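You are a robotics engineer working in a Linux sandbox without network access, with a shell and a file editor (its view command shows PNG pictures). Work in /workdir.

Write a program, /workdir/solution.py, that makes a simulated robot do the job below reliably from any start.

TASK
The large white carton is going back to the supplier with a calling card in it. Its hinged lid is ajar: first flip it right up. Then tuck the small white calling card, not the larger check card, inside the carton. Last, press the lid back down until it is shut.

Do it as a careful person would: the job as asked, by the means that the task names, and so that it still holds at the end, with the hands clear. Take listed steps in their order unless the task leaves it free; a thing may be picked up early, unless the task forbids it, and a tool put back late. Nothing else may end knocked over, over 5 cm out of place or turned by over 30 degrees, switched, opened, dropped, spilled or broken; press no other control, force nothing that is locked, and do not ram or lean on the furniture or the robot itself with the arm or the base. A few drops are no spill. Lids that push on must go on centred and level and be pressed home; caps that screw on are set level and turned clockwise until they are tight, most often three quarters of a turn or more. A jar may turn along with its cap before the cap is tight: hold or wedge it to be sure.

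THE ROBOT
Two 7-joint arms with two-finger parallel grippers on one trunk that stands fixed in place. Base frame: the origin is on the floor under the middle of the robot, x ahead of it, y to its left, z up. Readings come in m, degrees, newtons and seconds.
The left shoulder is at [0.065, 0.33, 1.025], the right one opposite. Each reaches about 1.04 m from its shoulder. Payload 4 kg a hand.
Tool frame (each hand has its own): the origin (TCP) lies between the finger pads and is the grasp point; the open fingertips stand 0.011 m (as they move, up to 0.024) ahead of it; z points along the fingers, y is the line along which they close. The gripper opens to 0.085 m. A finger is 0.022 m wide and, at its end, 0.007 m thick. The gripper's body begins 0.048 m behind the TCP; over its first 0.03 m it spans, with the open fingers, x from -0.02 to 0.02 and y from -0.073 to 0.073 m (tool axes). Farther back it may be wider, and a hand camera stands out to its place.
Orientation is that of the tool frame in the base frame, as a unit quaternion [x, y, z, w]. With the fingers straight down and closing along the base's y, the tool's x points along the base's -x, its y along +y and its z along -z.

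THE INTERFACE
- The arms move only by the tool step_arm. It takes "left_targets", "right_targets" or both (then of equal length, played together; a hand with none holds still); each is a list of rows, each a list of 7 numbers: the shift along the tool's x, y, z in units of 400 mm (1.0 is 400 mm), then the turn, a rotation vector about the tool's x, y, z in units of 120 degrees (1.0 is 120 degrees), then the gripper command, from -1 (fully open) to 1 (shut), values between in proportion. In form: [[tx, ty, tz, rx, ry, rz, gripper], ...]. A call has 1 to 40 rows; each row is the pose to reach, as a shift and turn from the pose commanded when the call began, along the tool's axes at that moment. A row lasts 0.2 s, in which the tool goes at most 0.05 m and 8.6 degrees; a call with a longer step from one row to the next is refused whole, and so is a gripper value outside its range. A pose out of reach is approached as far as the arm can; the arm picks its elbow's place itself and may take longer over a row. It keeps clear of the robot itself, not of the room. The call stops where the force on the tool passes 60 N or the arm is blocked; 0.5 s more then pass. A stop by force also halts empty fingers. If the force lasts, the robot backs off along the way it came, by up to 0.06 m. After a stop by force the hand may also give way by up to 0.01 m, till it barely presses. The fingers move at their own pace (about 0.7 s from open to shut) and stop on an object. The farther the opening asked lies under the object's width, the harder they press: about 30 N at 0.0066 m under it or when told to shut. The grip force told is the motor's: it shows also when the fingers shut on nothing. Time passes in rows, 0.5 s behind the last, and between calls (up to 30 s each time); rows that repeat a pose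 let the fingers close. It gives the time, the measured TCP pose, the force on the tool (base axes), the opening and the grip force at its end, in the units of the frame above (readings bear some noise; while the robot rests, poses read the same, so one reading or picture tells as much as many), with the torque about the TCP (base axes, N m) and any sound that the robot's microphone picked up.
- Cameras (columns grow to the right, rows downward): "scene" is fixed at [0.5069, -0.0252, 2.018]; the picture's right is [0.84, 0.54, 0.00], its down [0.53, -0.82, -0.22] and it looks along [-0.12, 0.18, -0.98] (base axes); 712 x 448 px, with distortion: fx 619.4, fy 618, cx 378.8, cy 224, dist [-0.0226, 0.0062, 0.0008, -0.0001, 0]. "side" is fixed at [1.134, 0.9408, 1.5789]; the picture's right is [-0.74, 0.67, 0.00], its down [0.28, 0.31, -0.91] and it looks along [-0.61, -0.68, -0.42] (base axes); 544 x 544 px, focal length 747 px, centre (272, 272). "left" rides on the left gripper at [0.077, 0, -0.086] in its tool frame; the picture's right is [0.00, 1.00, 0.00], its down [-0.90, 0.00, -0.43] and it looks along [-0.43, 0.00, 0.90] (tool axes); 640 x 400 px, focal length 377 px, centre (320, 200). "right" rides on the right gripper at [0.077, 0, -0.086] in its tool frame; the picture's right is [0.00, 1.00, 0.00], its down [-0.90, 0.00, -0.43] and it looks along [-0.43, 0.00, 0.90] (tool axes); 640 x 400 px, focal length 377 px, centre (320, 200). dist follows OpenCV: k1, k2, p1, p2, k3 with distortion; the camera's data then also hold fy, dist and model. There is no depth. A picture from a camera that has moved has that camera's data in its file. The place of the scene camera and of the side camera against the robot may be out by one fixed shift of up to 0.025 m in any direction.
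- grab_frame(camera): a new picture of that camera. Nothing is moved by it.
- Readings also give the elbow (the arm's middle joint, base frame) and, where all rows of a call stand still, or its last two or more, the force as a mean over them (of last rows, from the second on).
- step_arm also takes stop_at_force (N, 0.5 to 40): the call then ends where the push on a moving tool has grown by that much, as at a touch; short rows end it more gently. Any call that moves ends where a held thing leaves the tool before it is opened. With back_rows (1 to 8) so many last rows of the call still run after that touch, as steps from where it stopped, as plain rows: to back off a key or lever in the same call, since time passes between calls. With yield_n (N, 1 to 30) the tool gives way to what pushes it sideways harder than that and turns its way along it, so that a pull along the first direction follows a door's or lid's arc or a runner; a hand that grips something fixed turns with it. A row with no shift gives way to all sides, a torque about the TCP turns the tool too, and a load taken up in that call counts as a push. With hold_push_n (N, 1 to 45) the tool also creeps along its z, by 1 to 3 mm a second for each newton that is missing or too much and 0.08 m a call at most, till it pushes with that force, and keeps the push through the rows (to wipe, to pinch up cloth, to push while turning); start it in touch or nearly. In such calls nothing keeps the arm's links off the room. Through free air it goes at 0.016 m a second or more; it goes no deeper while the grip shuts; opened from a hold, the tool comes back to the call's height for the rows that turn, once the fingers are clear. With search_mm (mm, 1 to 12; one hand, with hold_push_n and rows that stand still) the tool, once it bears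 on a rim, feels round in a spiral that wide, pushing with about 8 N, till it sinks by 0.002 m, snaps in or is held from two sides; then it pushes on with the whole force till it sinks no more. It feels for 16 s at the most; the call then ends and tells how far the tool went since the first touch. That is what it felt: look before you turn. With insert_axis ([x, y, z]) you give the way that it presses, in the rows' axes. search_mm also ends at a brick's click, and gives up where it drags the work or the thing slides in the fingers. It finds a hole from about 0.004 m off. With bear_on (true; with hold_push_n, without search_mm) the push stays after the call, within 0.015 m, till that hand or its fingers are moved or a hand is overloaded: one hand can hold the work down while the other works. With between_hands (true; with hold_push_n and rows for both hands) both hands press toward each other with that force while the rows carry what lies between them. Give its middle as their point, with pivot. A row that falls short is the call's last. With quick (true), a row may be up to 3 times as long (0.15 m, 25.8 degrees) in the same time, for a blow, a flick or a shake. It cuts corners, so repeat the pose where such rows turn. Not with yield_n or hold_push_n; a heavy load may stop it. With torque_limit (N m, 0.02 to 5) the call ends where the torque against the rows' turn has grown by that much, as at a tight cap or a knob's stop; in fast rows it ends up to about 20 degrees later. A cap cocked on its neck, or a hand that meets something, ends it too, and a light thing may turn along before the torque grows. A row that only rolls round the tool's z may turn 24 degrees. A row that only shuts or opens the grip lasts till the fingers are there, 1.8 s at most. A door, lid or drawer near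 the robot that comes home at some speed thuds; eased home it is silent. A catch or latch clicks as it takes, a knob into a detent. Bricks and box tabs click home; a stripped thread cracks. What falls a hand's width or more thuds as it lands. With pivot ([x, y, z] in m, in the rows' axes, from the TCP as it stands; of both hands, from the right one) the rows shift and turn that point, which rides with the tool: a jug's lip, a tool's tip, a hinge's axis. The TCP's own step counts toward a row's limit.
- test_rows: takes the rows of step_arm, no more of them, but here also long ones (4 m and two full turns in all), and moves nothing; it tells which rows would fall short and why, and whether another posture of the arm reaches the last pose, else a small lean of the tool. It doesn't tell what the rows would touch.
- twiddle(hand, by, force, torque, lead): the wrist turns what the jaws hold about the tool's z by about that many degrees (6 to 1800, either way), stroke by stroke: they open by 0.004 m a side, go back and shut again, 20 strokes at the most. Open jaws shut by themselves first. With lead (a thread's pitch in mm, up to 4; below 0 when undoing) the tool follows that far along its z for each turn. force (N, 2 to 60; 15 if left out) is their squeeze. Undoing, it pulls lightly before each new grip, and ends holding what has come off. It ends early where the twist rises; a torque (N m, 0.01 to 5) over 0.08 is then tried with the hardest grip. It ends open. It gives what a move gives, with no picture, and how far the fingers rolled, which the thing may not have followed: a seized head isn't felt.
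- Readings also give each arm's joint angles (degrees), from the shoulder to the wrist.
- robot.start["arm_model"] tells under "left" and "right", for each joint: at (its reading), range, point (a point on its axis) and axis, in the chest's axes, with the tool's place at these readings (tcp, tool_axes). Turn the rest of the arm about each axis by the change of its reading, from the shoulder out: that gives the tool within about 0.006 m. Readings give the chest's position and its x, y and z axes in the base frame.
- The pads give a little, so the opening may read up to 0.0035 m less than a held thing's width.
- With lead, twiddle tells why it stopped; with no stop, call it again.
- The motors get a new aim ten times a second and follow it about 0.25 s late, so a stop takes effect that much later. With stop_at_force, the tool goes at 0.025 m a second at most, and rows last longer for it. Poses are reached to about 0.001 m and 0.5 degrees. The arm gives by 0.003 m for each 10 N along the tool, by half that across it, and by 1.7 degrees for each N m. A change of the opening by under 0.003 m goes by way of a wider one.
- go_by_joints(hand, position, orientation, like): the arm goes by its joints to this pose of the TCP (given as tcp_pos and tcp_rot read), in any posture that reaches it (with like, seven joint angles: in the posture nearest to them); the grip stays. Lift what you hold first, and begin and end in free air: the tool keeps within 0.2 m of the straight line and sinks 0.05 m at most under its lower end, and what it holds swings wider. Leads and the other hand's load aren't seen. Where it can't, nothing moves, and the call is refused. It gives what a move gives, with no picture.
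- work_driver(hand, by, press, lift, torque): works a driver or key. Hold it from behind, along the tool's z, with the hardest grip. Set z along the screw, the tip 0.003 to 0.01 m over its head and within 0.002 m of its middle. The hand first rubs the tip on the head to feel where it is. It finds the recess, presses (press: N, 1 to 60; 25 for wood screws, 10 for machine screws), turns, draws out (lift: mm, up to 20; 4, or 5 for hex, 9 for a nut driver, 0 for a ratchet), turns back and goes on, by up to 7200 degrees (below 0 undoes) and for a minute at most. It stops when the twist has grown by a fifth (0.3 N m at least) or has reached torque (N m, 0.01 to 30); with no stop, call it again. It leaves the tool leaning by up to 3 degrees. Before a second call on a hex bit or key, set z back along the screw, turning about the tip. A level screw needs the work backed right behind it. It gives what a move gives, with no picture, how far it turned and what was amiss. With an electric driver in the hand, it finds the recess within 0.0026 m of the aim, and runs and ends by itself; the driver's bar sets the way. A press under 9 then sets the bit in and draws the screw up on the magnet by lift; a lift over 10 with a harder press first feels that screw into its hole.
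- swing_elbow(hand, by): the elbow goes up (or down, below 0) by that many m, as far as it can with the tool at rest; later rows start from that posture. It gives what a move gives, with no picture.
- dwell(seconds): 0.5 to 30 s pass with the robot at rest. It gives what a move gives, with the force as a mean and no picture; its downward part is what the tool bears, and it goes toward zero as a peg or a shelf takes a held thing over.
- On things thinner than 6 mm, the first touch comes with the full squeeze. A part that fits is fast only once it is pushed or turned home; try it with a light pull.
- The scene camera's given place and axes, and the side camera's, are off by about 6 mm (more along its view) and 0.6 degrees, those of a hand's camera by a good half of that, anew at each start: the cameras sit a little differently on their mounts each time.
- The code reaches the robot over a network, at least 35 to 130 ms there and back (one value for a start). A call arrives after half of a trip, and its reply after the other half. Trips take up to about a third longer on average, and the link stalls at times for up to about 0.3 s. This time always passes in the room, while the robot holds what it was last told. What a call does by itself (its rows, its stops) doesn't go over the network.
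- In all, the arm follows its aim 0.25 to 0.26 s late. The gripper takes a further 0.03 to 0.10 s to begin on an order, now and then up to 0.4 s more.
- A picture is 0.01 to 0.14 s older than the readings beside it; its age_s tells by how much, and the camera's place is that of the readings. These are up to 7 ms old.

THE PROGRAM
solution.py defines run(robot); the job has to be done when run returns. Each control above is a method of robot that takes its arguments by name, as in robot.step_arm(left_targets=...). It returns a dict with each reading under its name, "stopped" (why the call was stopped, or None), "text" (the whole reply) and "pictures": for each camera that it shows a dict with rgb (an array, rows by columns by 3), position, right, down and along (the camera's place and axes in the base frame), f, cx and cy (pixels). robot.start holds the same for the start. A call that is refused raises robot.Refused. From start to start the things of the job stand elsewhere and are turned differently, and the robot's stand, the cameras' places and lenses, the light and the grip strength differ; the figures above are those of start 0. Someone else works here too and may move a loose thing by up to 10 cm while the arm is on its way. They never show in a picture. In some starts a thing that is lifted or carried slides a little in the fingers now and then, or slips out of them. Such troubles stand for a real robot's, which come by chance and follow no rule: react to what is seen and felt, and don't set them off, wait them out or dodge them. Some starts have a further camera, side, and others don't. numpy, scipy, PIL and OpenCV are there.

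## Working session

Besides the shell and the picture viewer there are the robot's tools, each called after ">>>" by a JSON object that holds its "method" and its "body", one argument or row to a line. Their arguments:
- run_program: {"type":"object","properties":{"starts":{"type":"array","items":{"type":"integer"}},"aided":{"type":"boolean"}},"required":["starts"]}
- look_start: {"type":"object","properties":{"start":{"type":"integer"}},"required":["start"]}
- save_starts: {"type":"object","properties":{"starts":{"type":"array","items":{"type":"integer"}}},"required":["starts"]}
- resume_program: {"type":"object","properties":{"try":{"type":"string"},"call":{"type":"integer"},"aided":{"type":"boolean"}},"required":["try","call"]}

Start 0 reads:
time: 0.0
left_tcp_pos: [0.3192, 0.3308, 1.2498]
left_tcp_rot: [0.0, 1.0, 0.0, 0.0]
left_ft_force: [-0.5, 0.4, -0.4]
left_ft_torque: [0.01, 0.0, 0.03]
left_grip_width: 0.0851
left_gripper_force: 0.1
left_joint angles: [85.9, -17.2, 57.1, 74.4, 15.9, 114.3, 156.6]
left_elbow: [0.0613, 0.4512, 1.4258]
right_tcp_pos: [0.3739, -0.3354, 1.129]
right_tcp_rot: [0.0, 1.0, 0.0, 0.0]
right_ft_force: [0.2, 0.4, 0.4]
right_ft_torque: [-0.03, 0.01, 0.02]
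right_grip_width: 0.0853
right_gripper_force: 0.1
right_joint angles: [104.3, -27.7, 70.1, 92.9, 26.1, 96.5, 146.7]
right_elbow: [0.1148, -0.5124, 1.4009]
chest position: [-0.0, -0.0, 1.0248]
chest axes: [[1.0, 0.0, 0.0], [0.0, 1.0, 0.0], [0.0, 0.0, 1.0]]
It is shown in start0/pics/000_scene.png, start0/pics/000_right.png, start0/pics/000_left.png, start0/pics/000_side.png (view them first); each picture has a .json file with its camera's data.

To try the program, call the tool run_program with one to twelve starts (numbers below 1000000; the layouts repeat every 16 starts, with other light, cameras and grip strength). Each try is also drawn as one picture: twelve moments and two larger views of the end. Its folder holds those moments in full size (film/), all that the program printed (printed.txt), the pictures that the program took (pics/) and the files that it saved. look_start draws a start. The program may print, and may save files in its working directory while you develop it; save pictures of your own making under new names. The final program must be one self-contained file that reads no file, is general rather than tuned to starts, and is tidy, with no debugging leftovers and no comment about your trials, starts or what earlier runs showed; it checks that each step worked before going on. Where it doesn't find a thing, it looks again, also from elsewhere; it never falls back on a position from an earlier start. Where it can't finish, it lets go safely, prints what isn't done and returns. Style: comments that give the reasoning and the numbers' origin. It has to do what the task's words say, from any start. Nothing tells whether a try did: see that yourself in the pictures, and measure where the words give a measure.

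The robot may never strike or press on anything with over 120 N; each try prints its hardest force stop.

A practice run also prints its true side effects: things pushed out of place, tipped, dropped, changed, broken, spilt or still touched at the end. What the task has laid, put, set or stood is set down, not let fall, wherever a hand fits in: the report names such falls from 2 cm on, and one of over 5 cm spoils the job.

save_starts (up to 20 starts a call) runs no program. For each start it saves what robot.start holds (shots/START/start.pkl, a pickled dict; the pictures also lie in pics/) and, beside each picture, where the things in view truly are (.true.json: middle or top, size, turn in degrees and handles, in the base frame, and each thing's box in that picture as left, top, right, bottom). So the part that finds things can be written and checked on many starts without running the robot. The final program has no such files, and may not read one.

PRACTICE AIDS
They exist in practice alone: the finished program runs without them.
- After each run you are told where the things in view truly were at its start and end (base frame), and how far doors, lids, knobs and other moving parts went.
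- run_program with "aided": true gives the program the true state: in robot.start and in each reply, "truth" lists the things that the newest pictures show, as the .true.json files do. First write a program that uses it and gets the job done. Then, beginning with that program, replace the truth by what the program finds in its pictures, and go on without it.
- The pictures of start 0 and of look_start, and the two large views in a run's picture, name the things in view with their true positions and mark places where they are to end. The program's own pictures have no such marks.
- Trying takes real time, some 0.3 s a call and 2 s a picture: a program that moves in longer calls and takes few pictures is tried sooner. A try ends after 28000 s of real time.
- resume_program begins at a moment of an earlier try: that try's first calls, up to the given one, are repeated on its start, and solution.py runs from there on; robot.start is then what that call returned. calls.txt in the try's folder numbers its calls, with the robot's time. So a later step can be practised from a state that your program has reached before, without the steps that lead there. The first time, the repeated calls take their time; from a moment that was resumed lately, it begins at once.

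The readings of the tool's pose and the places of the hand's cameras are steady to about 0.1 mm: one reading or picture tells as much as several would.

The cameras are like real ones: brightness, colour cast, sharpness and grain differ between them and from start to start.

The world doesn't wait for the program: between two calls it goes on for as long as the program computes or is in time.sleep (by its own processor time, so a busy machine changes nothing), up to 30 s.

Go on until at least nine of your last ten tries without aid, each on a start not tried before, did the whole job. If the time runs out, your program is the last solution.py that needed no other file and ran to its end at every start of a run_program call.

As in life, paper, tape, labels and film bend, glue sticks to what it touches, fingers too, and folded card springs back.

```bash
cd /workdir; ls -laR . | head -50; cat start0/pics/*.json; nproc; free -g; python3 -V
```

```text
.:
total 16
drwxr-xr-x  4 agent agent 4096 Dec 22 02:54 .
drwxr-xr-x 22 root  root  4096 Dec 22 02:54 ..
drwxr-xr-x  2 agent agent 4096 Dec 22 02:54 pics
drwxr-xr-x  3 agent agent 4096 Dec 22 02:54 start0

./pics:
total 8
drwxr-xr-x 2 agent agent 4096 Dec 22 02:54 .
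drwxr-xr-x 4 agent agent 4096 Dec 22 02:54 ..

./start0:
total 12
drwxr-xr-x 3 agent agent 4096 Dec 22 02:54 .
drwxr-xr-x 4 agent agent 4096 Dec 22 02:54 ..
drwxr-xr-x 2 agent agent 4096 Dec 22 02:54 pics

./start0/pics:
total 1388
drwxr-xr-x 2 agent agent   4096 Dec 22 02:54 .
drwxr-xr-x 3 agent agent   4096 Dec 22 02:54 ..
-rw-r--r-- 1 agent agent    196 Jan  1  1970 000_left.json
-rw-r--r-- 1 agent agent 306091 Jan  1  1970 000_left.png
-rw-r--r-- 1 agent agent    194 Jan  1  1970 000_right.json
-rw-r--r-- 1 agent agent 268969 Jan  1  1970 000_right.png
-rw-r--r-- 1 agent agent    276 Jan  1  1970 000_scene.json
-rw-r--r-- 1 agent agent 383640 Jan  1  1970 000_scene.png
-rw-r--r-- 1 agent agent    196 Jan  1  1970 000_side.json
-rw-r--r-- 1 agent agent 431095 Jan  1  1970 000_side.png
{"position": [0.2429, 0.3311, 1.336], "right": [0.0021, 1.0, -0.0005], "down": [0.9025, -0.0017, 0.4307], "along": [0.4307, -0.0015, -0.9025], "f": 376.7, "cx": 320.0, "cy": 200.0, "age_s": 0.095}{"position": [0.2977, -0.3353, 1.215], "right": [0.0027, 1.0, -0.0006], "down": [0.902, -0.0022, 0.4317], "along": [0.4317, -0.0017, -0.902], "f": 376.7, "cx": 320.0, "cy": 200.0, "age_s": 0.07}{"position": [0.5069, -0.0252, 2.018], "right": [0.8395, 0.5433, 0.0], "down": [0.5304, -0.8196, -0.2166], "along": [-0.1177, 0.1818, -0.9763], "f": 619.4, "cx": 378.8, "cy": 224.0, "fy": 618.0, "dist": [-0.0226, 0.0062, 0.0008, -0.0001, 0], "model": "radial", "age_s": 0.085}{"position": [1.134, 0.9408, 1.5789], "right": [-0.7445, 0.6676, 0.0], "down": [0.2788, 0.3109, -0.9086], "along": [-0.6066, -0.6765, -0.4176], "f": 747.3, "cx": 272.0, "cy": 272.0, "age_s": 0.09}2
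               total        used        free      shared  buff/cache   available
Mem:               3           0           3           0           0           3
Swap:              0           0           0
Python 3.13.15
```

View /workdir/start0/pics/000_scene.png

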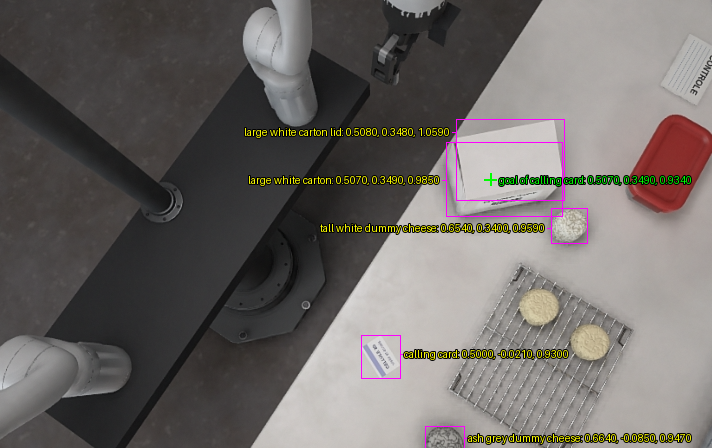

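View /workdir/start0/pics/000_right.png

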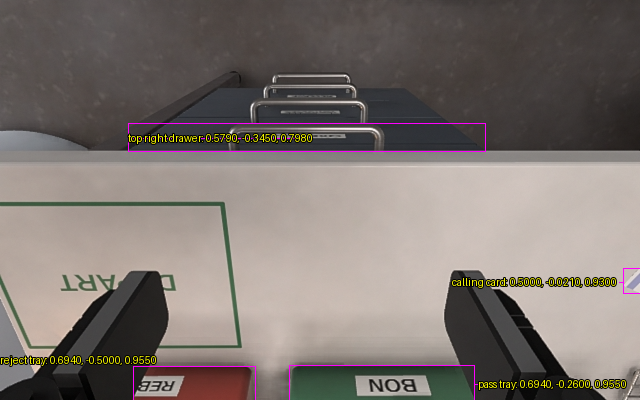

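View /workdir/start0/pics/000_left.png

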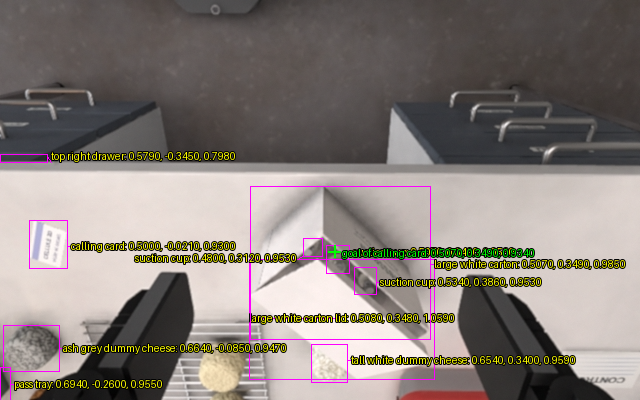

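View /workdir/start0/pics/000_side.png

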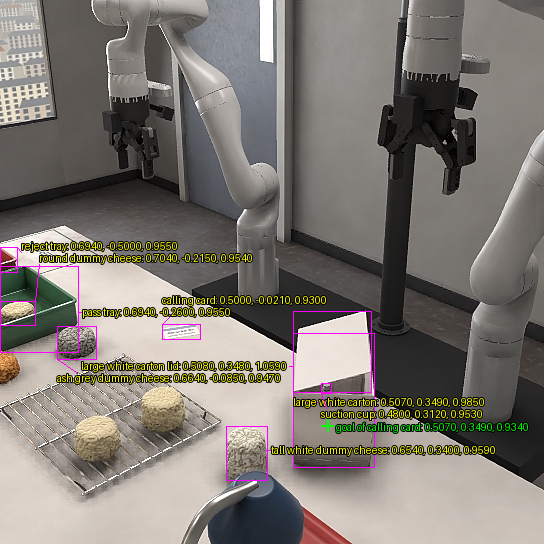

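>>> {"method": "save_starts", "body": {
  "starts": [0,1,2,3,4,5,6,7,8,9,10,11,12,13,14,15]
}}

```text
shots/0: start.pkl, pics/000_scene.true.json, pics/000_right.true.json, pics/000_left.true.json, pics/000_side.true.json
shots/1: start.pkl, pics/000_scene.true.json, pics/000_right.true.json, pics/000_left.true.json, pics/000_side.true.json
shots/2: start.pkl, pics/000_scene.true.json, pics/000_right.true.json, pics/000_left.true.json, pics/000_side.true.json
shots/3: start.pkl, pics/000_scene.true.json, pics/000_right.true.json, pics/000_left.true.json, pics/000_side.true.json
shots/4: start.pkl, pics/000_scene.true.json, pics/000_right.true.json, pics/000_left.true.json, pics/000_side.true.json
shots/5: start.pkl, pics/000_scene.true.json, pics/000_right.true.json, pics/000_left.true.json, pics/000_side.true.json
shots/6: start.pkl, pics/000_scene.true.json, pics/000_right.true.json, pics/000_left.true.json, pics/000_side.true.json
shots/7: start.pkl, pics/000_scene.true.json, pics/000_right.true.json, pics/000_left.true.json, pics/000_side.true.json
shots/8: start.pkl, pics/000_scene.true.json, pics/000_right.true.json, pics/000_left.true.json, pics/000_side.true.json
shots/9: start.pkl, pics/000_scene.true.json, pics/000_right.true.json, pics/000_left.true.json, pics/000_side.true.json
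shots/10: start.pkl, pics/000_scene.true.json, pics/000_right.true.json, pics/000_left.true.json, pics/000_side.true.json
shots/11: start.pkl, pics/000_scene.true.json, pics/000_right.true.json, pics/000_left.true.json, pics/000_side.true.json
shots/12: start.pkl, pics/000_scene.true.json, pics/000_right.true.json, pics/000_left.true.json, pics/000_side.true.json
shots/13: start.pkl, pics/000_scene.true.json, pics/000_right.true.json, pics/000_left.true.json, pics/000_side.true.json
shots/14: start.pkl, pics/000_scene.true.json, pics/000_right.true.json, pics/000_left.true.json, pics/000_side.true.json
shots/15: start.pkl, pics/000_scene.true.json, pics/000_right.true.json, pics/000_left.true.json, pics/000_side.true.json
```

```bash
cd /workdir; ls -R shots/0; cat shots/0/pics/000_scene.true.json; echo; cat shots/0/pics/000_left.true.json; echo; python3 -c "
import pickle
s=pickle.load(open('shots/0/start.pkl','rb'))
for k,v in s.items():
    if k=='pictures':
        for c,p in v.items(): print(c,{a:(b.shape if a=='rgb' else b) for a,b in p.items()})
    else: print(k,repr(v))
"; pip list 2>/dev/null
```

```text
shots/0:
pics
start.pkl

shots/0/pics:
000_left.json
000_left.png
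000_left.true.json
000_right.json
000_right.png
000_right.true.json
000_scene.json
000_scene.png
000_scene.true.json
000_side.json
000_side.png
000_side.true.json
{"time_s": 0.0, "things": [{"name": "large white carton lid", "centre": [0.508, 0.348, 1.059], "handles": [[0.477, 0.38, 1.075]], "moves": "turns", "axis": [0.72, 0.69, 0.0], "pivot": [0.542, 0.313, 1.042], "now": 19.1, "shut_open": [0.0, 150.0], "box": [456, 119, 564, 200]}, {"name": "calling card", "centre": [0.5, -0.021, 0.93], "size": [0.06, 0.04, 0.0], "yaw": 156.0, "tilt": 0, "foot_top_z": [0.93, 0.93], "box": [361, 335, 400, 378]}, {"name": "large white carton", "top": [0.507, 0.349, 0.934], "size": [0.15, 0.09], "yaw": -136.0}, {"name": "large white carton", "centre": [0.507, 0.349, 0.985], "size": [0.16, 0.1, 0.111], "yaw": -136.0, "tilt": 0, "foot_top_z": [0.93, 1.041], "box": [446, 142, 562, 216]}, {"name": "suction cup", "centre": [0.48, 0.312, 0.953], "size": [0.032, 0.032, 0.039], "yaw": 180.0, "tilt": 0, "foot_top_z": [0.934, 0.973]}, {"name": "suction cup", "centre": [0.507, 0.349, 0.953], "size": [0.032, 0.032, 0.039], "yaw": 180.0, "tilt": 0, "foot_top_z": [0.934, 0.973]}, {"name": "suction cup", "centre": [0.534, 0.386, 0.953], "size": [0.032, 0.032, 0.039], "yaw": 180.0, "tilt": 0, "foot_top_z": [0.934, 0.973]}, {"name": "pass tray", "centre": [0.694, -0.26, 0.955], "size": [0.2, 0.15, 0.05], "yaw": -90.0, "tilt": 0, "foot_top_z": [0.93, 0.98]}, {"name": "top right drawer", "centre": [0.579, -0.345, 0.798], "handles": [[0.405, -0.345, 0.806]], "moves": "slides", "axis": [-1.0, 0.0, 0.0], "now": 0.0, "shut_open": [0.0, 0.38]}, {"name": "round dummy cheese", "centre": [0.704, -0.215, 0.954], "size": [0.06, 0.06, 0.041], "yaw": -90.0, "tilt": 0, "foot_top_z": [0.934, 0.975]}, {"name": "reject tray",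 "centre": [0.694, -0.5, 0.955], "size": [0.2, 0.15, 0.05], "yaw": -90.0, "tilt": 0, "foot_top_z": [0.93, 0.98]}, {"name": "ash grey dummy cheese", "centre": [0.664, -0.085, 0.947], "size": [0.062, 0.062, 0.034], "yaw": -90.0, "tilt": 0, "foot_top_z": [0.93, 0.964], "box": [425, 426, 464, 466]}, {"name": "tall white dummy cheese", "centre": [0.654, 0.34, 0.959], "size": [0.052, 0.052, 0.058], "yaw": -90.0, "tilt": 0, "foot_top_z": [0.93, 0.988], "box": [551, 208, 587, 243]}]}
{"time_s": 0.0, "things": [{"name": "large white carton lid", "centre": [0.508, 0.348, 1.059], "handles": [[0.477, 0.38, 1.075]], "moves": "turns", "axis": [0.72, 0.69, 0.0], "pivot": [0.542, 0.313, 1.042], "now": 19.1, "shut_open": [0.0, 150.0], "box": [249, 259, 434, 379]}, {"name": "calling card", "centre": [0.5, -0.021, 0.93], "size": [0.06, 0.04, 0.0], "yaw": 156.0, "tilt": 0, "foot_top_z": [0.93, 0.93], "box": [29, 220, 67, 268]}, {"name": "large white carton", "top": [0.507, 0.349, 0.934], "size": [0.15, 0.09], "yaw": -136.0}, {"name": "large white carton", "centre": [0.507, 0.349, 0.985], "size": [0.16, 0.1, 0.111], "yaw": -136.0, "tilt": 0, "foot_top_z": [0.93, 1.041], "box": [250, 186, 430, 339]}, {"name": "suction cup", "centre": [0.48, 0.312, 0.953], "size": [0.032, 0.032, 0.039], "yaw": 180.0, "tilt": 0, "foot_top_z": [0.934, 0.973], "box": [303, 238, 322, 256]}, {"name": "suction cup", "centre": [0.507, 0.349, 0.953], "size": [0.032, 0.032, 0.039], "yaw": 180.0, "tilt": 0, "foot_top_z": [0.934, 0.973], "box": [326, 245, 349, 273]}, {"name": "suction cup", "centre": [0.534, 0.386, 0.953], "size": [0.032, 0.032, 0.039], "yaw": 180.0, "tilt": 0, "foot_top_z": [0.934, 0.973], "box": [354, 267, 376, 294]}, {"name": "pass tray", "centre": [0.694, -0.26, 0.955], "size": [0.2, 0.15, 0.05], "yaw":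 -90.0, "tilt": 0, "foot_top_z": [0.93, 0.98], "box": [0, 367, 10, 400]}, {"name": "top right drawer", "centre": [0.579, -0.345, 0.798], "handles": [[0.405, -0.345, 0.806]], "moves": "slides", "axis": [-1.0, 0.0, 0.0], "now": 0.0, "shut_open": [0.0, 0.38], "box": [0, 154, 47, 162]}, {"name": "round dummy cheese", "centre": [0.704, -0.215, 0.954], "size": [0.06, 0.06, 0.041], "yaw": -90.0, "tilt": 0, "foot_top_z": [0.934, 0.975]}, {"name": "reject tray", "centre": [0.694, -0.5, 0.955], "size": [0.2, 0.15, 0.05], "yaw": -90.0, "tilt": 0, "foot_top_z": [0.93, 0.98]}, {"name": "ash grey dummy cheese", "centre": [0.664, -0.085, 0.947], "size": [0.062, 0.062, 0.034], "yaw": -90.0, "tilt": 0, "foot_top_z": [0.93, 0.964], "box": [3, 325, 59, 371]}, {"name": "tall white dummy cheese", "centre": [0.654, 0.34, 0.959], "size": [0.052, 0.052, 0.058], "yaw": -90.0, "tilt": 0, "foot_top_z": [0.93, 0.988], "box": [311, 344, 347, 382]}]}
stopped None
text 'time: 0.0\nleft_tcp_pos: [0.3192, 0.3308, 1.2498]\nleft_tcp_rot: [0.0, 1.0, 0.0, 0.0]\nleft_ft_force: [-0.5, 0.4, -0.4]\nleft_ft_torque: [0.01, 0.0, 0.03]\nleft_grip_width: 0.0851\nleft_gripper_force: 0.1\nleft_joint angles: [85.9, -17.2, 57.1, 74.4, 15.9, 114.3, 156.6]\nleft_elbow: [0.0613, 0.4512, 1.4258]\nright_tcp_pos: [0.3739, -0.3354, 1.129]\nright_tcp_rot: [0.0, 1.0, 0.0, 0.0]\nright_ft_force: [0.2, 0.4, 0.4]\nright_ft_torque: [-0.03, 0.01, 0.02]\nright_grip_width: 0.0853\nright_gripper_force: 0.1\nright_joint angles: [104.3, -27.7, 70.1, 92.9, 26.1, 96.5, 146.7]\nright_elbow: [0.1148, -0.5124, 1.4009]\nchest position: [-0.0, -0.0, 1.0248]\nchest axes: [[1.0, 0.0, 0.0], [0.0, 1.0, 0.0], [0.0, 0.0, 1.0]]'
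time 0.0
left_tcp_pos [0.3192, 0.3308, 1.2498]
left_tcp_rot [0.0, 1.0, 0.0, 0.0]
left_ft_force [-0.5, 0.4, -0.4]
left_ft_torque [0.01, 0.0, 0.03]
left_grip_width 0.0851
left_gripper_force 0.1
left_joint angles [85.9, -17.2, 57.1, 74.4, 15.9, 114.3, 156.6]
left_elbow [0.0613, 0.4512, 1.4258]
right_tcp_pos [0.3739, -0.3354, 1.129]
right_tcp_rot [0.0, 1.0, 0.0, 0.0]
right_ft_force [0.2, 0.4, 0.4]
right_ft_torque [-0.03, 0.01, 0.02]
right_grip_width 0.0853
right_gripper_force 0.1
right_joint angles [104.3, -27.7, 70.1, 92.9, 26.1, 96.5, 146.7]
right_elbow [0.1148, -0.5124, 1.4009]
chest position [-0.0, -0.0, 1.0248]
chest axes [[1.0, 0.0, 0.0], [0.0, 1.0, 0.0], [0.0, 0.0, 1.0]]
scene {'position': array([ 0.5069, -0.0252,  2.018 ]), 'right': array([0.8395, 0.5433, 0.    ]), 'down': array([ 0.5304, -0.8196, -0.2166]), 'along': array([-0.1177,  0.1818, -0.9763]), 'f': 619.4, 'cx': 378.8, 'cy': 224.0, 'fy': 618.0, 'dist': array([-0.0226,  0.0062,  0.0008, -0.0001,  0.    ]), 'model': 'radial', 'age_s': 0.085, 'rgb': (448, 712, 3)}
right {'position': array([ 0.2977, -0.3353,  1.215 ]), 'right': array([ 2.7e-03,  1.0e+00, -6.0e-04]), 'down': array([ 0.902 , -0.0022,  0.4317]), 'along': array([ 0.4317, -0.0017, -0.902 ]), 'f': 376.7, 'cx': 320.0, 'cy': 200.0, 'age_s': 0.07, 'rgb': (400, 640, 3)}
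left {'position': array([0.2429, 0.3311, 1.336 ]), 'right': array([ 2.1e-03,  1.0e+00, -5.0e-04]), 'down': array([ 0.9025, -0.0017,  0.4307]), 'along': array([ 0.4307, -0.0015, -0.9025]), 'f': 376.7, 'cx': 320.0, 'cy': 200.0, 'age_s': 0.095, 'rgb': (400, 640, 3)}
side {'position': array([1.134 , 0.9408, 1.5789]), 'right': array([-0.7445,  0.6676,  0.    ]), 'down': array([ 0.2788,  0.3109, -0.9086]), 'along': array([-0.6066, -0.6765, -0.4176]), 'f': 747.3, 'cx': 272.0, 'cy': 272.0, 'age_s': 0.09, 'rgb': (544, 544, 3)}
arm_model {'left': {'at': [85.9, -17.24, 57.09, 74.39, 15.85, 114.34, 156.64], 'range': [[-175.0, 175.0], [-126.0, 126.0], [-175.0, 175.0], [2.0, 145.0], [-175.0, 175.0], [-117.0, 117.0], [-175.0, 175.0]], 'point': [[0.06, 0.33, -0.1284], [0.0654, 0.3304, 0.0], [0.0673, 0.393, 0.2009], [0.0597, 0.4499, 0.4034], [0.231, 0.3693, 0.4909], [0.3195, 0.3309, 0.5346], [0.3195, 0.3307, 0.3671]], 'axis': [[0.0, 0.0, -1.0], [0.9974, 0.0715, 0.0], [-0.0212, 0.2957, 0.9551], [0.4846, 0.8386, -0.2489], [0.8365, -0.3611, 0.4122], [0.3963, 0.9181, 0.0], [0.0, 0.0, -1.0]], 'slides': [False, False, False, False, False, False, False], 'tcp': [0.3195, 0.3307, 0.2251], 'tool_axes': [[-1.0, -0.0001, 0.0], [-0.0001, 1.0, 0.0], [0.0, 0.0, -1.0]]}, 'right': {'at': [104.27, -27.67, 70.13, 92.86, 26.1, 96.47, 146.67], 'range': [[-175.0, 175.0], [-126.0, 126.0], [-175.0, 175.0], [2.0, 145.0], [-175.0, 175.0], [-117.0, 117.0], [-175.0, 175.0]], 'point': [[0.06, -0.33, -0.1284], [0.0652, -0.3287, 0.0], [0.0955, -0.4218, 0.1863], [0.1162, -0.5119, 0.3754], [0.2858, -0.3936, 0.4019], [0.3737, -0.3357, 0.4139], [0.3738, -0.3355, 0.2464]], 'axis': [[0.0, 0.0, 1.0], [-0.9691, -0.2465, 0.0], [-0.1145, 0.4501, -0.8856], [-0.5348, 0.7234, 0.4368], [-0.8304, -0.5454, -0.1135], [-0.5489, 0.8359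, -0.0004], [-0.0009, -0.0001, 1.0]], 'slides': [False, False, False, False, False, False, False], 'tcp': [0.3739, -0.3355, 0.1044], 'tool_axes': [[-1.0, 0.0007, -0.0009], [0.0007, 1.0, 0.0001], [0.0009, 0.0001, -1.0]]}}
```

```bash
cd /workdir; cat > tab.py <<'E'
import json,pickle,sys,glob,numpy as np
for s in map(int,sys.argv[1:]):
    st=pickle.load(open(f'shots/{s}/start.pkl','rb'))
    th={}
    for f in glob.glob(f'shots/{s}/pics/*.true.json'):
        for t in json.load(open(f))['things']:
            k=t['name']+('_top' if 'top' in t else '')
            if k=='suction cup': k+=str(t['centre'])
            th.setdefault(k,t)
    print('==',s,list(st['pictures']),st['left_tcp_pos'],st['right_tcp_pos'],st['chest position'], st['pictures']['scene']['position'],st['pictures']['scene']['rgb'].shape,st['pictures']['scene']['f'],st['pictures']['left']['rgb'].shape,st['pictures']['left']['f'])
    for k,t in th.items():
        if 'carton' in k or 'card' in k:
            print('  ',k,{a:b for a,b in t.items() if a not in('name','box','moves')})
    print('   others',[(k,t['centre']) for k,t in th.items() if not('carton' in k or 'card' in k or 'suction' in k or 'drawer' in k)])
E
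python3 tab.py $(seq 0 15)
```

```text
== 0 ['scene', 'right', 'left', 'side'] [0.3192, 0.3308, 1.2498] [0.3739, -0.3354, 1.129] [-0.0, -0.0, 1.0248] [ 0.5069 -0.0252  2.018 ] (448, 712, 3) 619.4 (400, 640, 3) 376.7
   large white carton lid {'centre': [0.508, 0.348, 1.059], 'handles': [[0.477, 0.38, 1.075]], 'axis': [0.72, 0.69, 0.0], 'pivot': [0.542, 0.313, 1.042], 'now': 19.1, 'shut_open': [0.0, 150.0]}
   calling card {'centre': [0.5, -0.021, 0.93], 'size': [0.06, 0.04, 0.0], 'yaw': 156.0, 'tilt': 0, 'foot_top_z': [0.93, 0.93]}
   large white carton_top {'top': [0.507, 0.349, 0.934], 'size': [0.15, 0.09], 'yaw': -136.0}
   large white carton {'centre': [0.507, 0.349, 0.985], 'size': [0.16, 0.1, 0.111], 'yaw': -136.0, 'tilt': 0, 'foot_top_z': [0.93, 1.041]}
   others [('pass tray', [0.694, -0.26, 0.955]), ('round dummy cheese', [0.704, -0.215, 0.954]), ('reject tray', [0.694, -0.5, 0.955]), ('ash grey dummy cheese', [0.664, -0.085, 0.947]), ('tall white dummy cheese', [0.654, 0.34, 0.959])]
== 1 ['scene', 'right', 'left', 'side'] [0.3148, 0.206, 1.2499] [0.3689, -0.074, 1.25] [-0.0, 0.0001, 1.0248] [ 0.8324 -0.0298  1.8945] (448, 712, 3) 577.9 (400, 640, 3) 376.7
   large white carton lid {'centre': [0.601, 0.162, 1.059], 'handles': [[0.581, 0.202, 1.075]], 'axis': [0.89, 0.46, 0.0], 'pivot': [0.624, 0.118, 1.042], 'now': 19.1, 'shut_open': [0.0, 150.0]}
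   calling card {'centre': [0.688, -0.189, 0.93], 'size': [0.06, 0.04, 0.0], 'yaw': 160.0, 'tilt': 0, 'foot_top_z': [0.93, 0.93]}
   large white carton {'centre': [0.601, 0.163, 0.985], 'size': [0.16, 0.1, 0.111], 'yaw': -153.0, 'tilt': 0, 'foot_top_z': [0.93, 1.041]}
   others []
== 2 ['scene', 'right', 'left', 'side'] [0.2896, 0.3571, 1.2725] [0.3733, -0.3351, 1.1293] [0.0001, 0.0001, 1.0247] [ 0.2495 -0.0324  1.9912] (448, 712, 3) 443.6 (400, 640, 3) 376.7
   large white carton lid {'centre': [0.543, 0.338, 1.059], 'handles': [[0.498, 0.336, 1.075]], 'axis': [-0.05, 1.0, 0.0], 'pivot': [0.592, 0.34, 1.042], 'now': 19.1, 'shut_open': [0.0, 150.0]}
   calling card {'centre': [0.471, -0.056, 0.93], 'size': [0.06, 0.04, 0.0], 'yaw': 75.0, 'tilt': 0, 'foot_top_z': [0.93, 0.93]}
   large white carton {'centre': [0.542, 0.338, 0.985], 'size': [0.16, 0.1, 0.111], 'yaw': -87.0, 'tilt': 0, 'foot_top_z': [0.93, 1.041]}
   others [('pass tray', [0.744, -0.31, 0.955]), ('round dummy cheese', [0.754, -0.265, 0.954]), ('ash grey dummy cheese', [0.714, -0.135, 0.947]), ('undersized dummy cheese', [0.744, -0.51, 0.947])]
== 3 ['scene', 'right', 'left', 'side'] [0.2776, 0.2536, 1.2502] [0.3692, -0.0727, 1.25] [0.0004, -0.0001, 1.0248] [ 0.6651 -0.1063  1.8458] (448, 712, 3) 570.7 (400, 640, 3) 376.7
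   large white carton lid {'centre': [0.507, 0.175, 1.059], 'handles': [[0.506, 0.13, 1.075]], 'axis': [-1.0, 0.02, 0.0], 'pivot': [0.508, 0.224, 1.042], 'now': 19.1, 'shut_open': [0.0, 150.0]}
   calling card {'centre': [0.48, -0.129, 0.93], 'size': [0.06, 0.04, 0.0], 'yaw': 19.0, 'tilt': 0, 'foot_top_z': [0.93, 0.93]}
   large white carton {'centre': [0.507, 0.174, 0.985], 'size': [0.16, 0.1, 0.111], 'yaw': -1.0, 'tilt': 0, 'foot_top_z': [0.93, 1.041]}
   others [('ash grey dummy cheese', [0.68, -0.135, 0.947])]
== 4 ['scene', 'right', 'left', 'side'] [0.3371, 0.1669, 1.2499] [0.3627, -0.0999, 1.25] [-0.0001, -0.0001, 1.0249] [ 0.5743 -0.219   1.8348] (448, 712, 3) 612.2 (400, 640, 3) 376.7
   large white carton lid {'centre': [0.6, 0.107, 1.059], 'handles': [[0.561, 0.13, 1.075]], 'axis': [0.51, 0.86, 0.0], 'pivot': [0.642, 0.083, 1.042], 'now': 19.1, 'shut_open': [0.0, 150.0]}
   calling card {'centre': [0.506, -0.137, 0.93], 'size': [0.06, 0.04, 0.0], 'yaw': -62.0, 'tilt': 0, 'foot_top_z': [0.93, 0.93]}
   large white carton {'centre': [0.599, 0.108, 0.985], 'size': [0.16, 0.1, 0.111], 'yaw': -120.0, 'tilt': 0, 'foot_top_z': [0.93, 1.041]}
   others []
== 5 ['scene', 'right', 'left', 'side'] [0.3407, 0.1598, 1.2499] [0.3428, -0.1546, 1.25] [0.0001, 0.0001, 1.0246] [ 0.3845 -0.3059  1.9369] (448, 712, 3) 564.2 (400, 640, 3) 376.7
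   large white carton lid {'centre': [0.498, 0.07, 1.059], 'handles': [[0.454, 0.065, 1.075]], 'axis': [-0.11, 0.99, 0.0], 'pivot': [0.547, 0.075, 1.042], 'now': 19.1, 'shut_open': [0.0, 150.0]}
   calling card {'centre': [0.561, -0.306, 0.93], 'size': [0.06, 0.04, 0.0], 'yaw': 63.0, 'tilt': 0, 'foot_top_z': [0.93, 0.93]}
   large white carton {'centre': [0.497, 0.07, 0.985], 'size': [0.16, 0.1, 0.111], 'yaw': -84.0, 'tilt': 0, 'foot_top_z': [0.93, 1.041]}
   others [('tall white dummy cheese', [0.651, 0.24, 0.959]), ('ash grey dummy cheese', [0.661, -0.185, 0.947]), ('round dummy cheese', [0.676, 0.09, 0.963])]
== 6 ['scene', 'right', 'left', 'side'] [0.331, 0.3194, 1.2499] [0.3718, -0.0591, 1.25] [-0.0, -0.0001, 1.0248] [0.5969 0.1168 1.9814] (448, 712, 3) 540.3 (400, 640, 3) 376.7
   large white carton lid {'centre': [0.534, 0.233, 1.059], 'handles': [[0.512, 0.194, 1.075]], 'axis': [-0.86, 0.5, 0.0], 'pivot': [0.559, 0.275, 1.042], 'now': 19.1, 'shut_open': [0.0, 150.0]}
   calling card {'centre': [0.587, -0.291, 0.93], 'size': [0.06, 0.04, 0.0], 'yaw': 167.0, 'tilt': 0, 'foot_top_z': [0.93, 0.93]}
   large white carton_top {'top': [0.534, 0.232, 0.934], 'size': [0.15, 0.09], 'yaw': -30.0}
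   large white carton {'centre': [0.534, 0.232, 0.985], 'size': [0.16, 0.1, 0.111], 'yaw': -30.0, 'tilt': 0, 'foot_top_z': [0.93, 1.041]}
   others []
== 7 ['scene', 'right', 'left', 'side'] [0.2971, 0.2307, 1.2498] [0.3727, -0.0511, 1.2499] [0.0, 0.0001, 1.0246] [0.6083 0.0292 1.936 ] (448, 712, 3) 619.4 (400, 640, 3) 376.7
   large white carton lid {'centre': [0.515, 0.134, 1.059], 'handles': [[0.547, 0.166, 1.075]], 'axis': [0.71, -0.71, 0.0], 'pivot': [0.481, 0.1, 1.042], 'now': 19.1, 'shut_open': [0.0, 150.0]}
   calling card {'centre': [0.596, -0.194, 0.93], 'size': [0.06, 0.04, 0.0], 'yaw': -112.0, 'tilt': 0, 'foot_top_z': [0.93, 0.93]}
   large white carton {'centre': [0.516, 0.135, 0.985], 'size': [0.16, 0.1, 0.111], 'yaw': 135.0, 'tilt': 0, 'foot_top_z': [0.93, 1.041]}
   others []
== 8 ['scene', 'right', 'left', 'side'] [0.3639, 0.0952, 1.2499] [0.3169, -0.2029, 1.2499] [0.0001, 0.0, 1.0248] [ 0.6004 -0.0721  1.9077] (448, 712, 3) 619.4 (400, 640, 3) 376.7
   large white carton lid {'centre': [0.538, -0.084, 1.059], 'handles': [[0.501, -0.058, 1.075]], 'axis': [0.57, 0.82, 0.0], 'pivot': [0.578, -0.111, 1.042], 'now': 19.1, 'shut_open': [0.0, 150.0]}
   calling card {'centre': [0.566, -0.296, 0.93], 'size': [0.06, 0.04, 0.0], 'yaw': -103.0, 'tilt': 0, 'foot_top_z': [0.93, 0.93]}
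   large white carton_top {'top': [0.537, -0.083, 0.934], 'size': [0.15, 0.09], 'yaw': -124.0}
   large white carton {'centre': [0.537, -0.083, 0.985], 'size': [0.16, 0.1, 0.111], 'yaw': -124.0, 'tilt': 0, 'foot_top_z': [0.93, 1.041]}
   others [('round dummy cheese', [0.698, 0.14, 0.963])]
== 9 ['scene', 'right', 'left', 'side'] [0.304, 0.3451, 1.2499] [0.374, -0.3355, 1.129] [-0.0001, -0.0, 1.0249] [0.5087 0.0988 1.9977] (448, 712, 3) 619.4 (400, 640, 3) 376.7
   large white carton lid {'centre': [0.524, 0.302, 1.059], 'handles': [[0.569, 0.299, 1.075]], 'axis': [-0.07, -1.0, 0.0], 'pivot': [0.475, 0.306, 1.042], 'now': 19.1, 'shut_open': [0.0, 150.0]}
   calling card {'centre': [0.557, 0.109, 0.93], 'size': [0.06, 0.04, 0.0], 'yaw': -179.0, 'tilt': 0, 'foot_top_z': [0.93, 0.93]}
   large white carton {'centre': [0.525, 0.302, 0.985], 'size': [0.16, 0.1, 0.111], 'yaw': 86.0, 'tilt': 0, 'foot_top_z': [0.93, 1.041]}
   others [('pass tray', [0.716, -0.26, 0.955]), ('undersized dummy cheese', [0.716, -0.46, 0.947]), ('round dummy cheese', [0.726, -0.215, 0.954]), ('reject tray', [0.716, -0.5, 0.955]), ('ash grey dummy cheese', [0.686, -0.085, 0.947])]
== 10 ['scene', 'right', 'left', 'side'] [0.2803, 0.251, 1.25] [0.3654, -0.0893, 1.2498] [-0.0001, 0.0001, 1.0248] [ 0.5973 -0.0307  1.8957] (448, 712, 3) 547.1 (400, 640, 3) 376.7
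   large white carton lid {'centre': [0.556, 0.171, 1.059], 'handles': [[0.584, 0.135, 1.075]], 'axis': [-0.79, -0.61, 0.0], 'pivot': [0.527, 0.21, 1.042], 'now': 19.1, 'shut_open': [0.0, 150.0]}
   calling card {'centre': [0.63, -0.053, 0.93], 'size': [0.06, 0.04, 0.0], 'yaw': 2.0, 'tilt': 0, 'foot_top_z': [0.93, 0.93]}
   large white carton {'centre': [0.557, 0.17, 0.985], 'size': [0.16, 0.1, 0.111], 'yaw': 37.0, 'tilt': 0, 'foot_top_z': [0.93, 1.041]}
   others []
== 11 ['scene', 'right', 'left', 'side'] [0.3269, 0.1862, 1.2498] [0.3631, -0.0981, 1.2497] [-0.0002, 0.0001, 1.0249] [ 0.5944 -0.1311  1.85  ] (448, 712, 3) 619.4 (400, 640, 3) 376.7
   large white carton lid {'centre': [0.639, 0.091, 1.059], 'handles': [[0.596, 0.08, 1.075]], 'axis': [-0.24, 0.97, 0.0], 'pivot': [0.687, 0.103, 1.042], 'now': 19.1, 'shut_open': [0.0, 150.0]}
   calling card {'centre': [0.551, -0.113, 0.93], 'size': [0.06, 0.04, 0.0], 'yaw': 127.0, 'tilt': 0, 'foot_top_z': [0.93, 0.93]}
   large white carton {'centre': [0.638, 0.091, 0.985], 'size': [0.16, 0.1, 0.111], 'yaw': -76.0, 'tilt': 0, 'foot_top_z': [0.93, 1.041]}
   others []
== 12 ['scene', 'right', 'left', 'side'] [0.3581, 0.1151, 1.2499] [0.3572, -0.1179, 1.25] [-0.0, -0.0, 1.0247] [ 0.5414 -0.023   1.8773] (448, 712, 3) 611.5 (400, 640, 3) 376.7
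   large white carton lid {'centre': [0.467, 0.029, 1.059], 'handles': [[0.424, 0.041, 1.075]], 'axis': [0.27, 0.96, 0.0], 'pivot': [0.514, 0.016, 1.042], 'now': 19.1, 'shut_open': [0.0, 150.0]}
   calling card {'centre': [0.495, -0.174, 0.93], 'size': [0.06, 0.04, 0.0], 'yaw': 10.0, 'tilt': 0, 'foot_top_z': [0.93, 0.93]}
   large white carton {'centre': [0.466, 0.029, 0.985], 'size': [0.16, 0.1, 0.111], 'yaw': -105.0, 'tilt': 0, 'foot_top_z': [0.93, 1.041]}
   others [('ash grey dummy cheese', [0.673, -0.135, 0.947]), ('round dummy cheese', [0.688, 0.14, 0.963])]
== 13 ['scene', 'right', 'left', 'side'] [0.3657, 0.088, 1.2499] [0.3236, -0.1917, 1.2499] [0.0, 0.0, 1.0247] [ 0.6231 -0.0282  1.8836] (448, 712, 3) 619.4 (400, 640, 3) 376.7
   large white carton lid {'centre': [0.514, -0.079, 1.059], 'handles': [[0.511, -0.035, 1.075]], 'axis': [1.0, 0.07, 0.0], 'pivot': [0.517, -0.128, 1.042], 'now': 19.1, 'shut_open': [0.0, 150.0]}
   calling card {'centre': [0.559, -0.25, 0.93], 'size': [0.06, 0.04, 0.0], 'yaw': -81.0, 'tilt': 0, 'foot_top_z': [0.93, 0.93]}
   large white carton_top {'top': [0.514, -0.078, 0.934], 'size': [0.15, 0.09], 'yaw': -176.0}
   large white carton {'centre': [0.514, -0.078, 0.985], 'size': [0.16, 0.1, 0.111], 'yaw': -176.0, 'tilt': 0, 'foot_top_z': [0.93, 1.041]}
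   others [('round dummy cheese', [0.686, 0.14, 0.963])]
== 14 ['scene', 'right', 'left', 'side'] [0.2583, 0.3802, 1.2499] [0.3735, -0.3353, 1.1294] [-0.0001, -0.0002, 1.0249] [ 0.657  -0.1009  1.9399] (448, 712, 3) 547.7 (400, 640, 3) 376.7
   large white carton lid {'centre': [0.477, 0.361, 1.059], 'handles': [[0.471, 0.317, 1.075]], 'axis': [-0.99, 0.15, 0.0], 'pivot': [0.484, 0.409, 1.042], 'now': 19.1, 'shut_open': [0.0, 150.0]}
   calling card {'centre': [0.492, -0.146, 0.93], 'size': [0.06, 0.04, 0.0], 'yaw': -176.0, 'tilt': 0, 'foot_top_z': [0.93, 0.93]}
   large white carton_top {'top': [0.477, 0.36, 0.934], 'size': [0.15, 0.09], 'yaw': -8.0}
   large white carton {'centre': [0.477, 0.36, 0.985], 'size': [0.16, 0.1, 0.111], 'yaw': -8.0, 'tilt': 0, 'foot_top_z': [0.93, 1.041]}
   others [('pass tray', [0.664, -0.26, 0.955]), ('undersized dummy cheese', [0.664, -0.46, 0.947]), ('round dummy cheese', [0.674, -0.215, 0.954]), ('reject tray', [0.664, -0.5, 0.955]), ('ash grey dummy cheese', [0.634, -0.085, 0.947])]
== 15 ['scene', 'right', 'left', 'side'] [0.3223, 0.1936, 1.25] [0.3577, -0.1172, 1.2499] [-0.0, -0.0, 1.0247] [ 0.7371 -0.1176  1.8486] (448, 712, 3) 560.6 (400, 640, 3) 376.7
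   large white carton lid {'centre': [0.576, 0.136, 1.059], 'handles': [[0.539, 0.111, 1.075]], 'axis': [-0.56, 0.83, 0.0], 'pivot': [0.616, 0.164, 1.042], 'now': 19.1, 'shut_open': [0.0, 150.0]}
   calling card {'centre': [0.604, -0.112, 0.93], 'size': [0.06, 0.04, 0.0], 'yaw': -111.0, 'tilt': 0, 'foot_top_z': [0.93, 0.93]}
   large white carton {'centre': [0.575, 0.136, 0.985], 'size': [0.16, 0.1, 0.111], 'yaw': -56.0, 'tilt': 0, 'foot_top_z': [0.93, 1.041]}
   others []
```

```bash
cd /workdir; cat > mont.py <<'E'
import pickle,sys,numpy as np,cv2
cam=sys.argv[1]; out=sys.argv[2]; ss=list(map(int,sys.argv[3:]))
ims=[]
for s in ss:
    st=pickle.load(open(f'shots/{s}/start.pkl','rb'))
    if cam not in st['pictures']: continue
    im=st['pictures'][cam]['rgb'][:,:,::-1].copy()
    k=min(640/im.shape[1],440/im.shape[0])
    im=cv2.resize(im,None,fx=k,fy=k,interpolation=cv2.INTER_AREA)
    c=np.zeros((440,640,3),np.uint8); c[:im.shape[0],:im.shape[1]]=im
    cv2.putText(c,str(s),(5,25),0,0.8,(0,255,255),2)
    ims.append(c)
while len(ims)%3: ims.append(np.zeros((440,640,3),np.uint8))
cv2.imwrite(out,np.vstack([np.hstack(ims[i:i+3]) for i in range(0,len(ims),3)]))
E
mkdir -p v; python3 mont.py scene v/m1.png 0 1 2 3 4 5 6 7 8;python3 mont.py scene v/m2.png 9 10 11 12 13 14 15
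```

```text
(no output)
```

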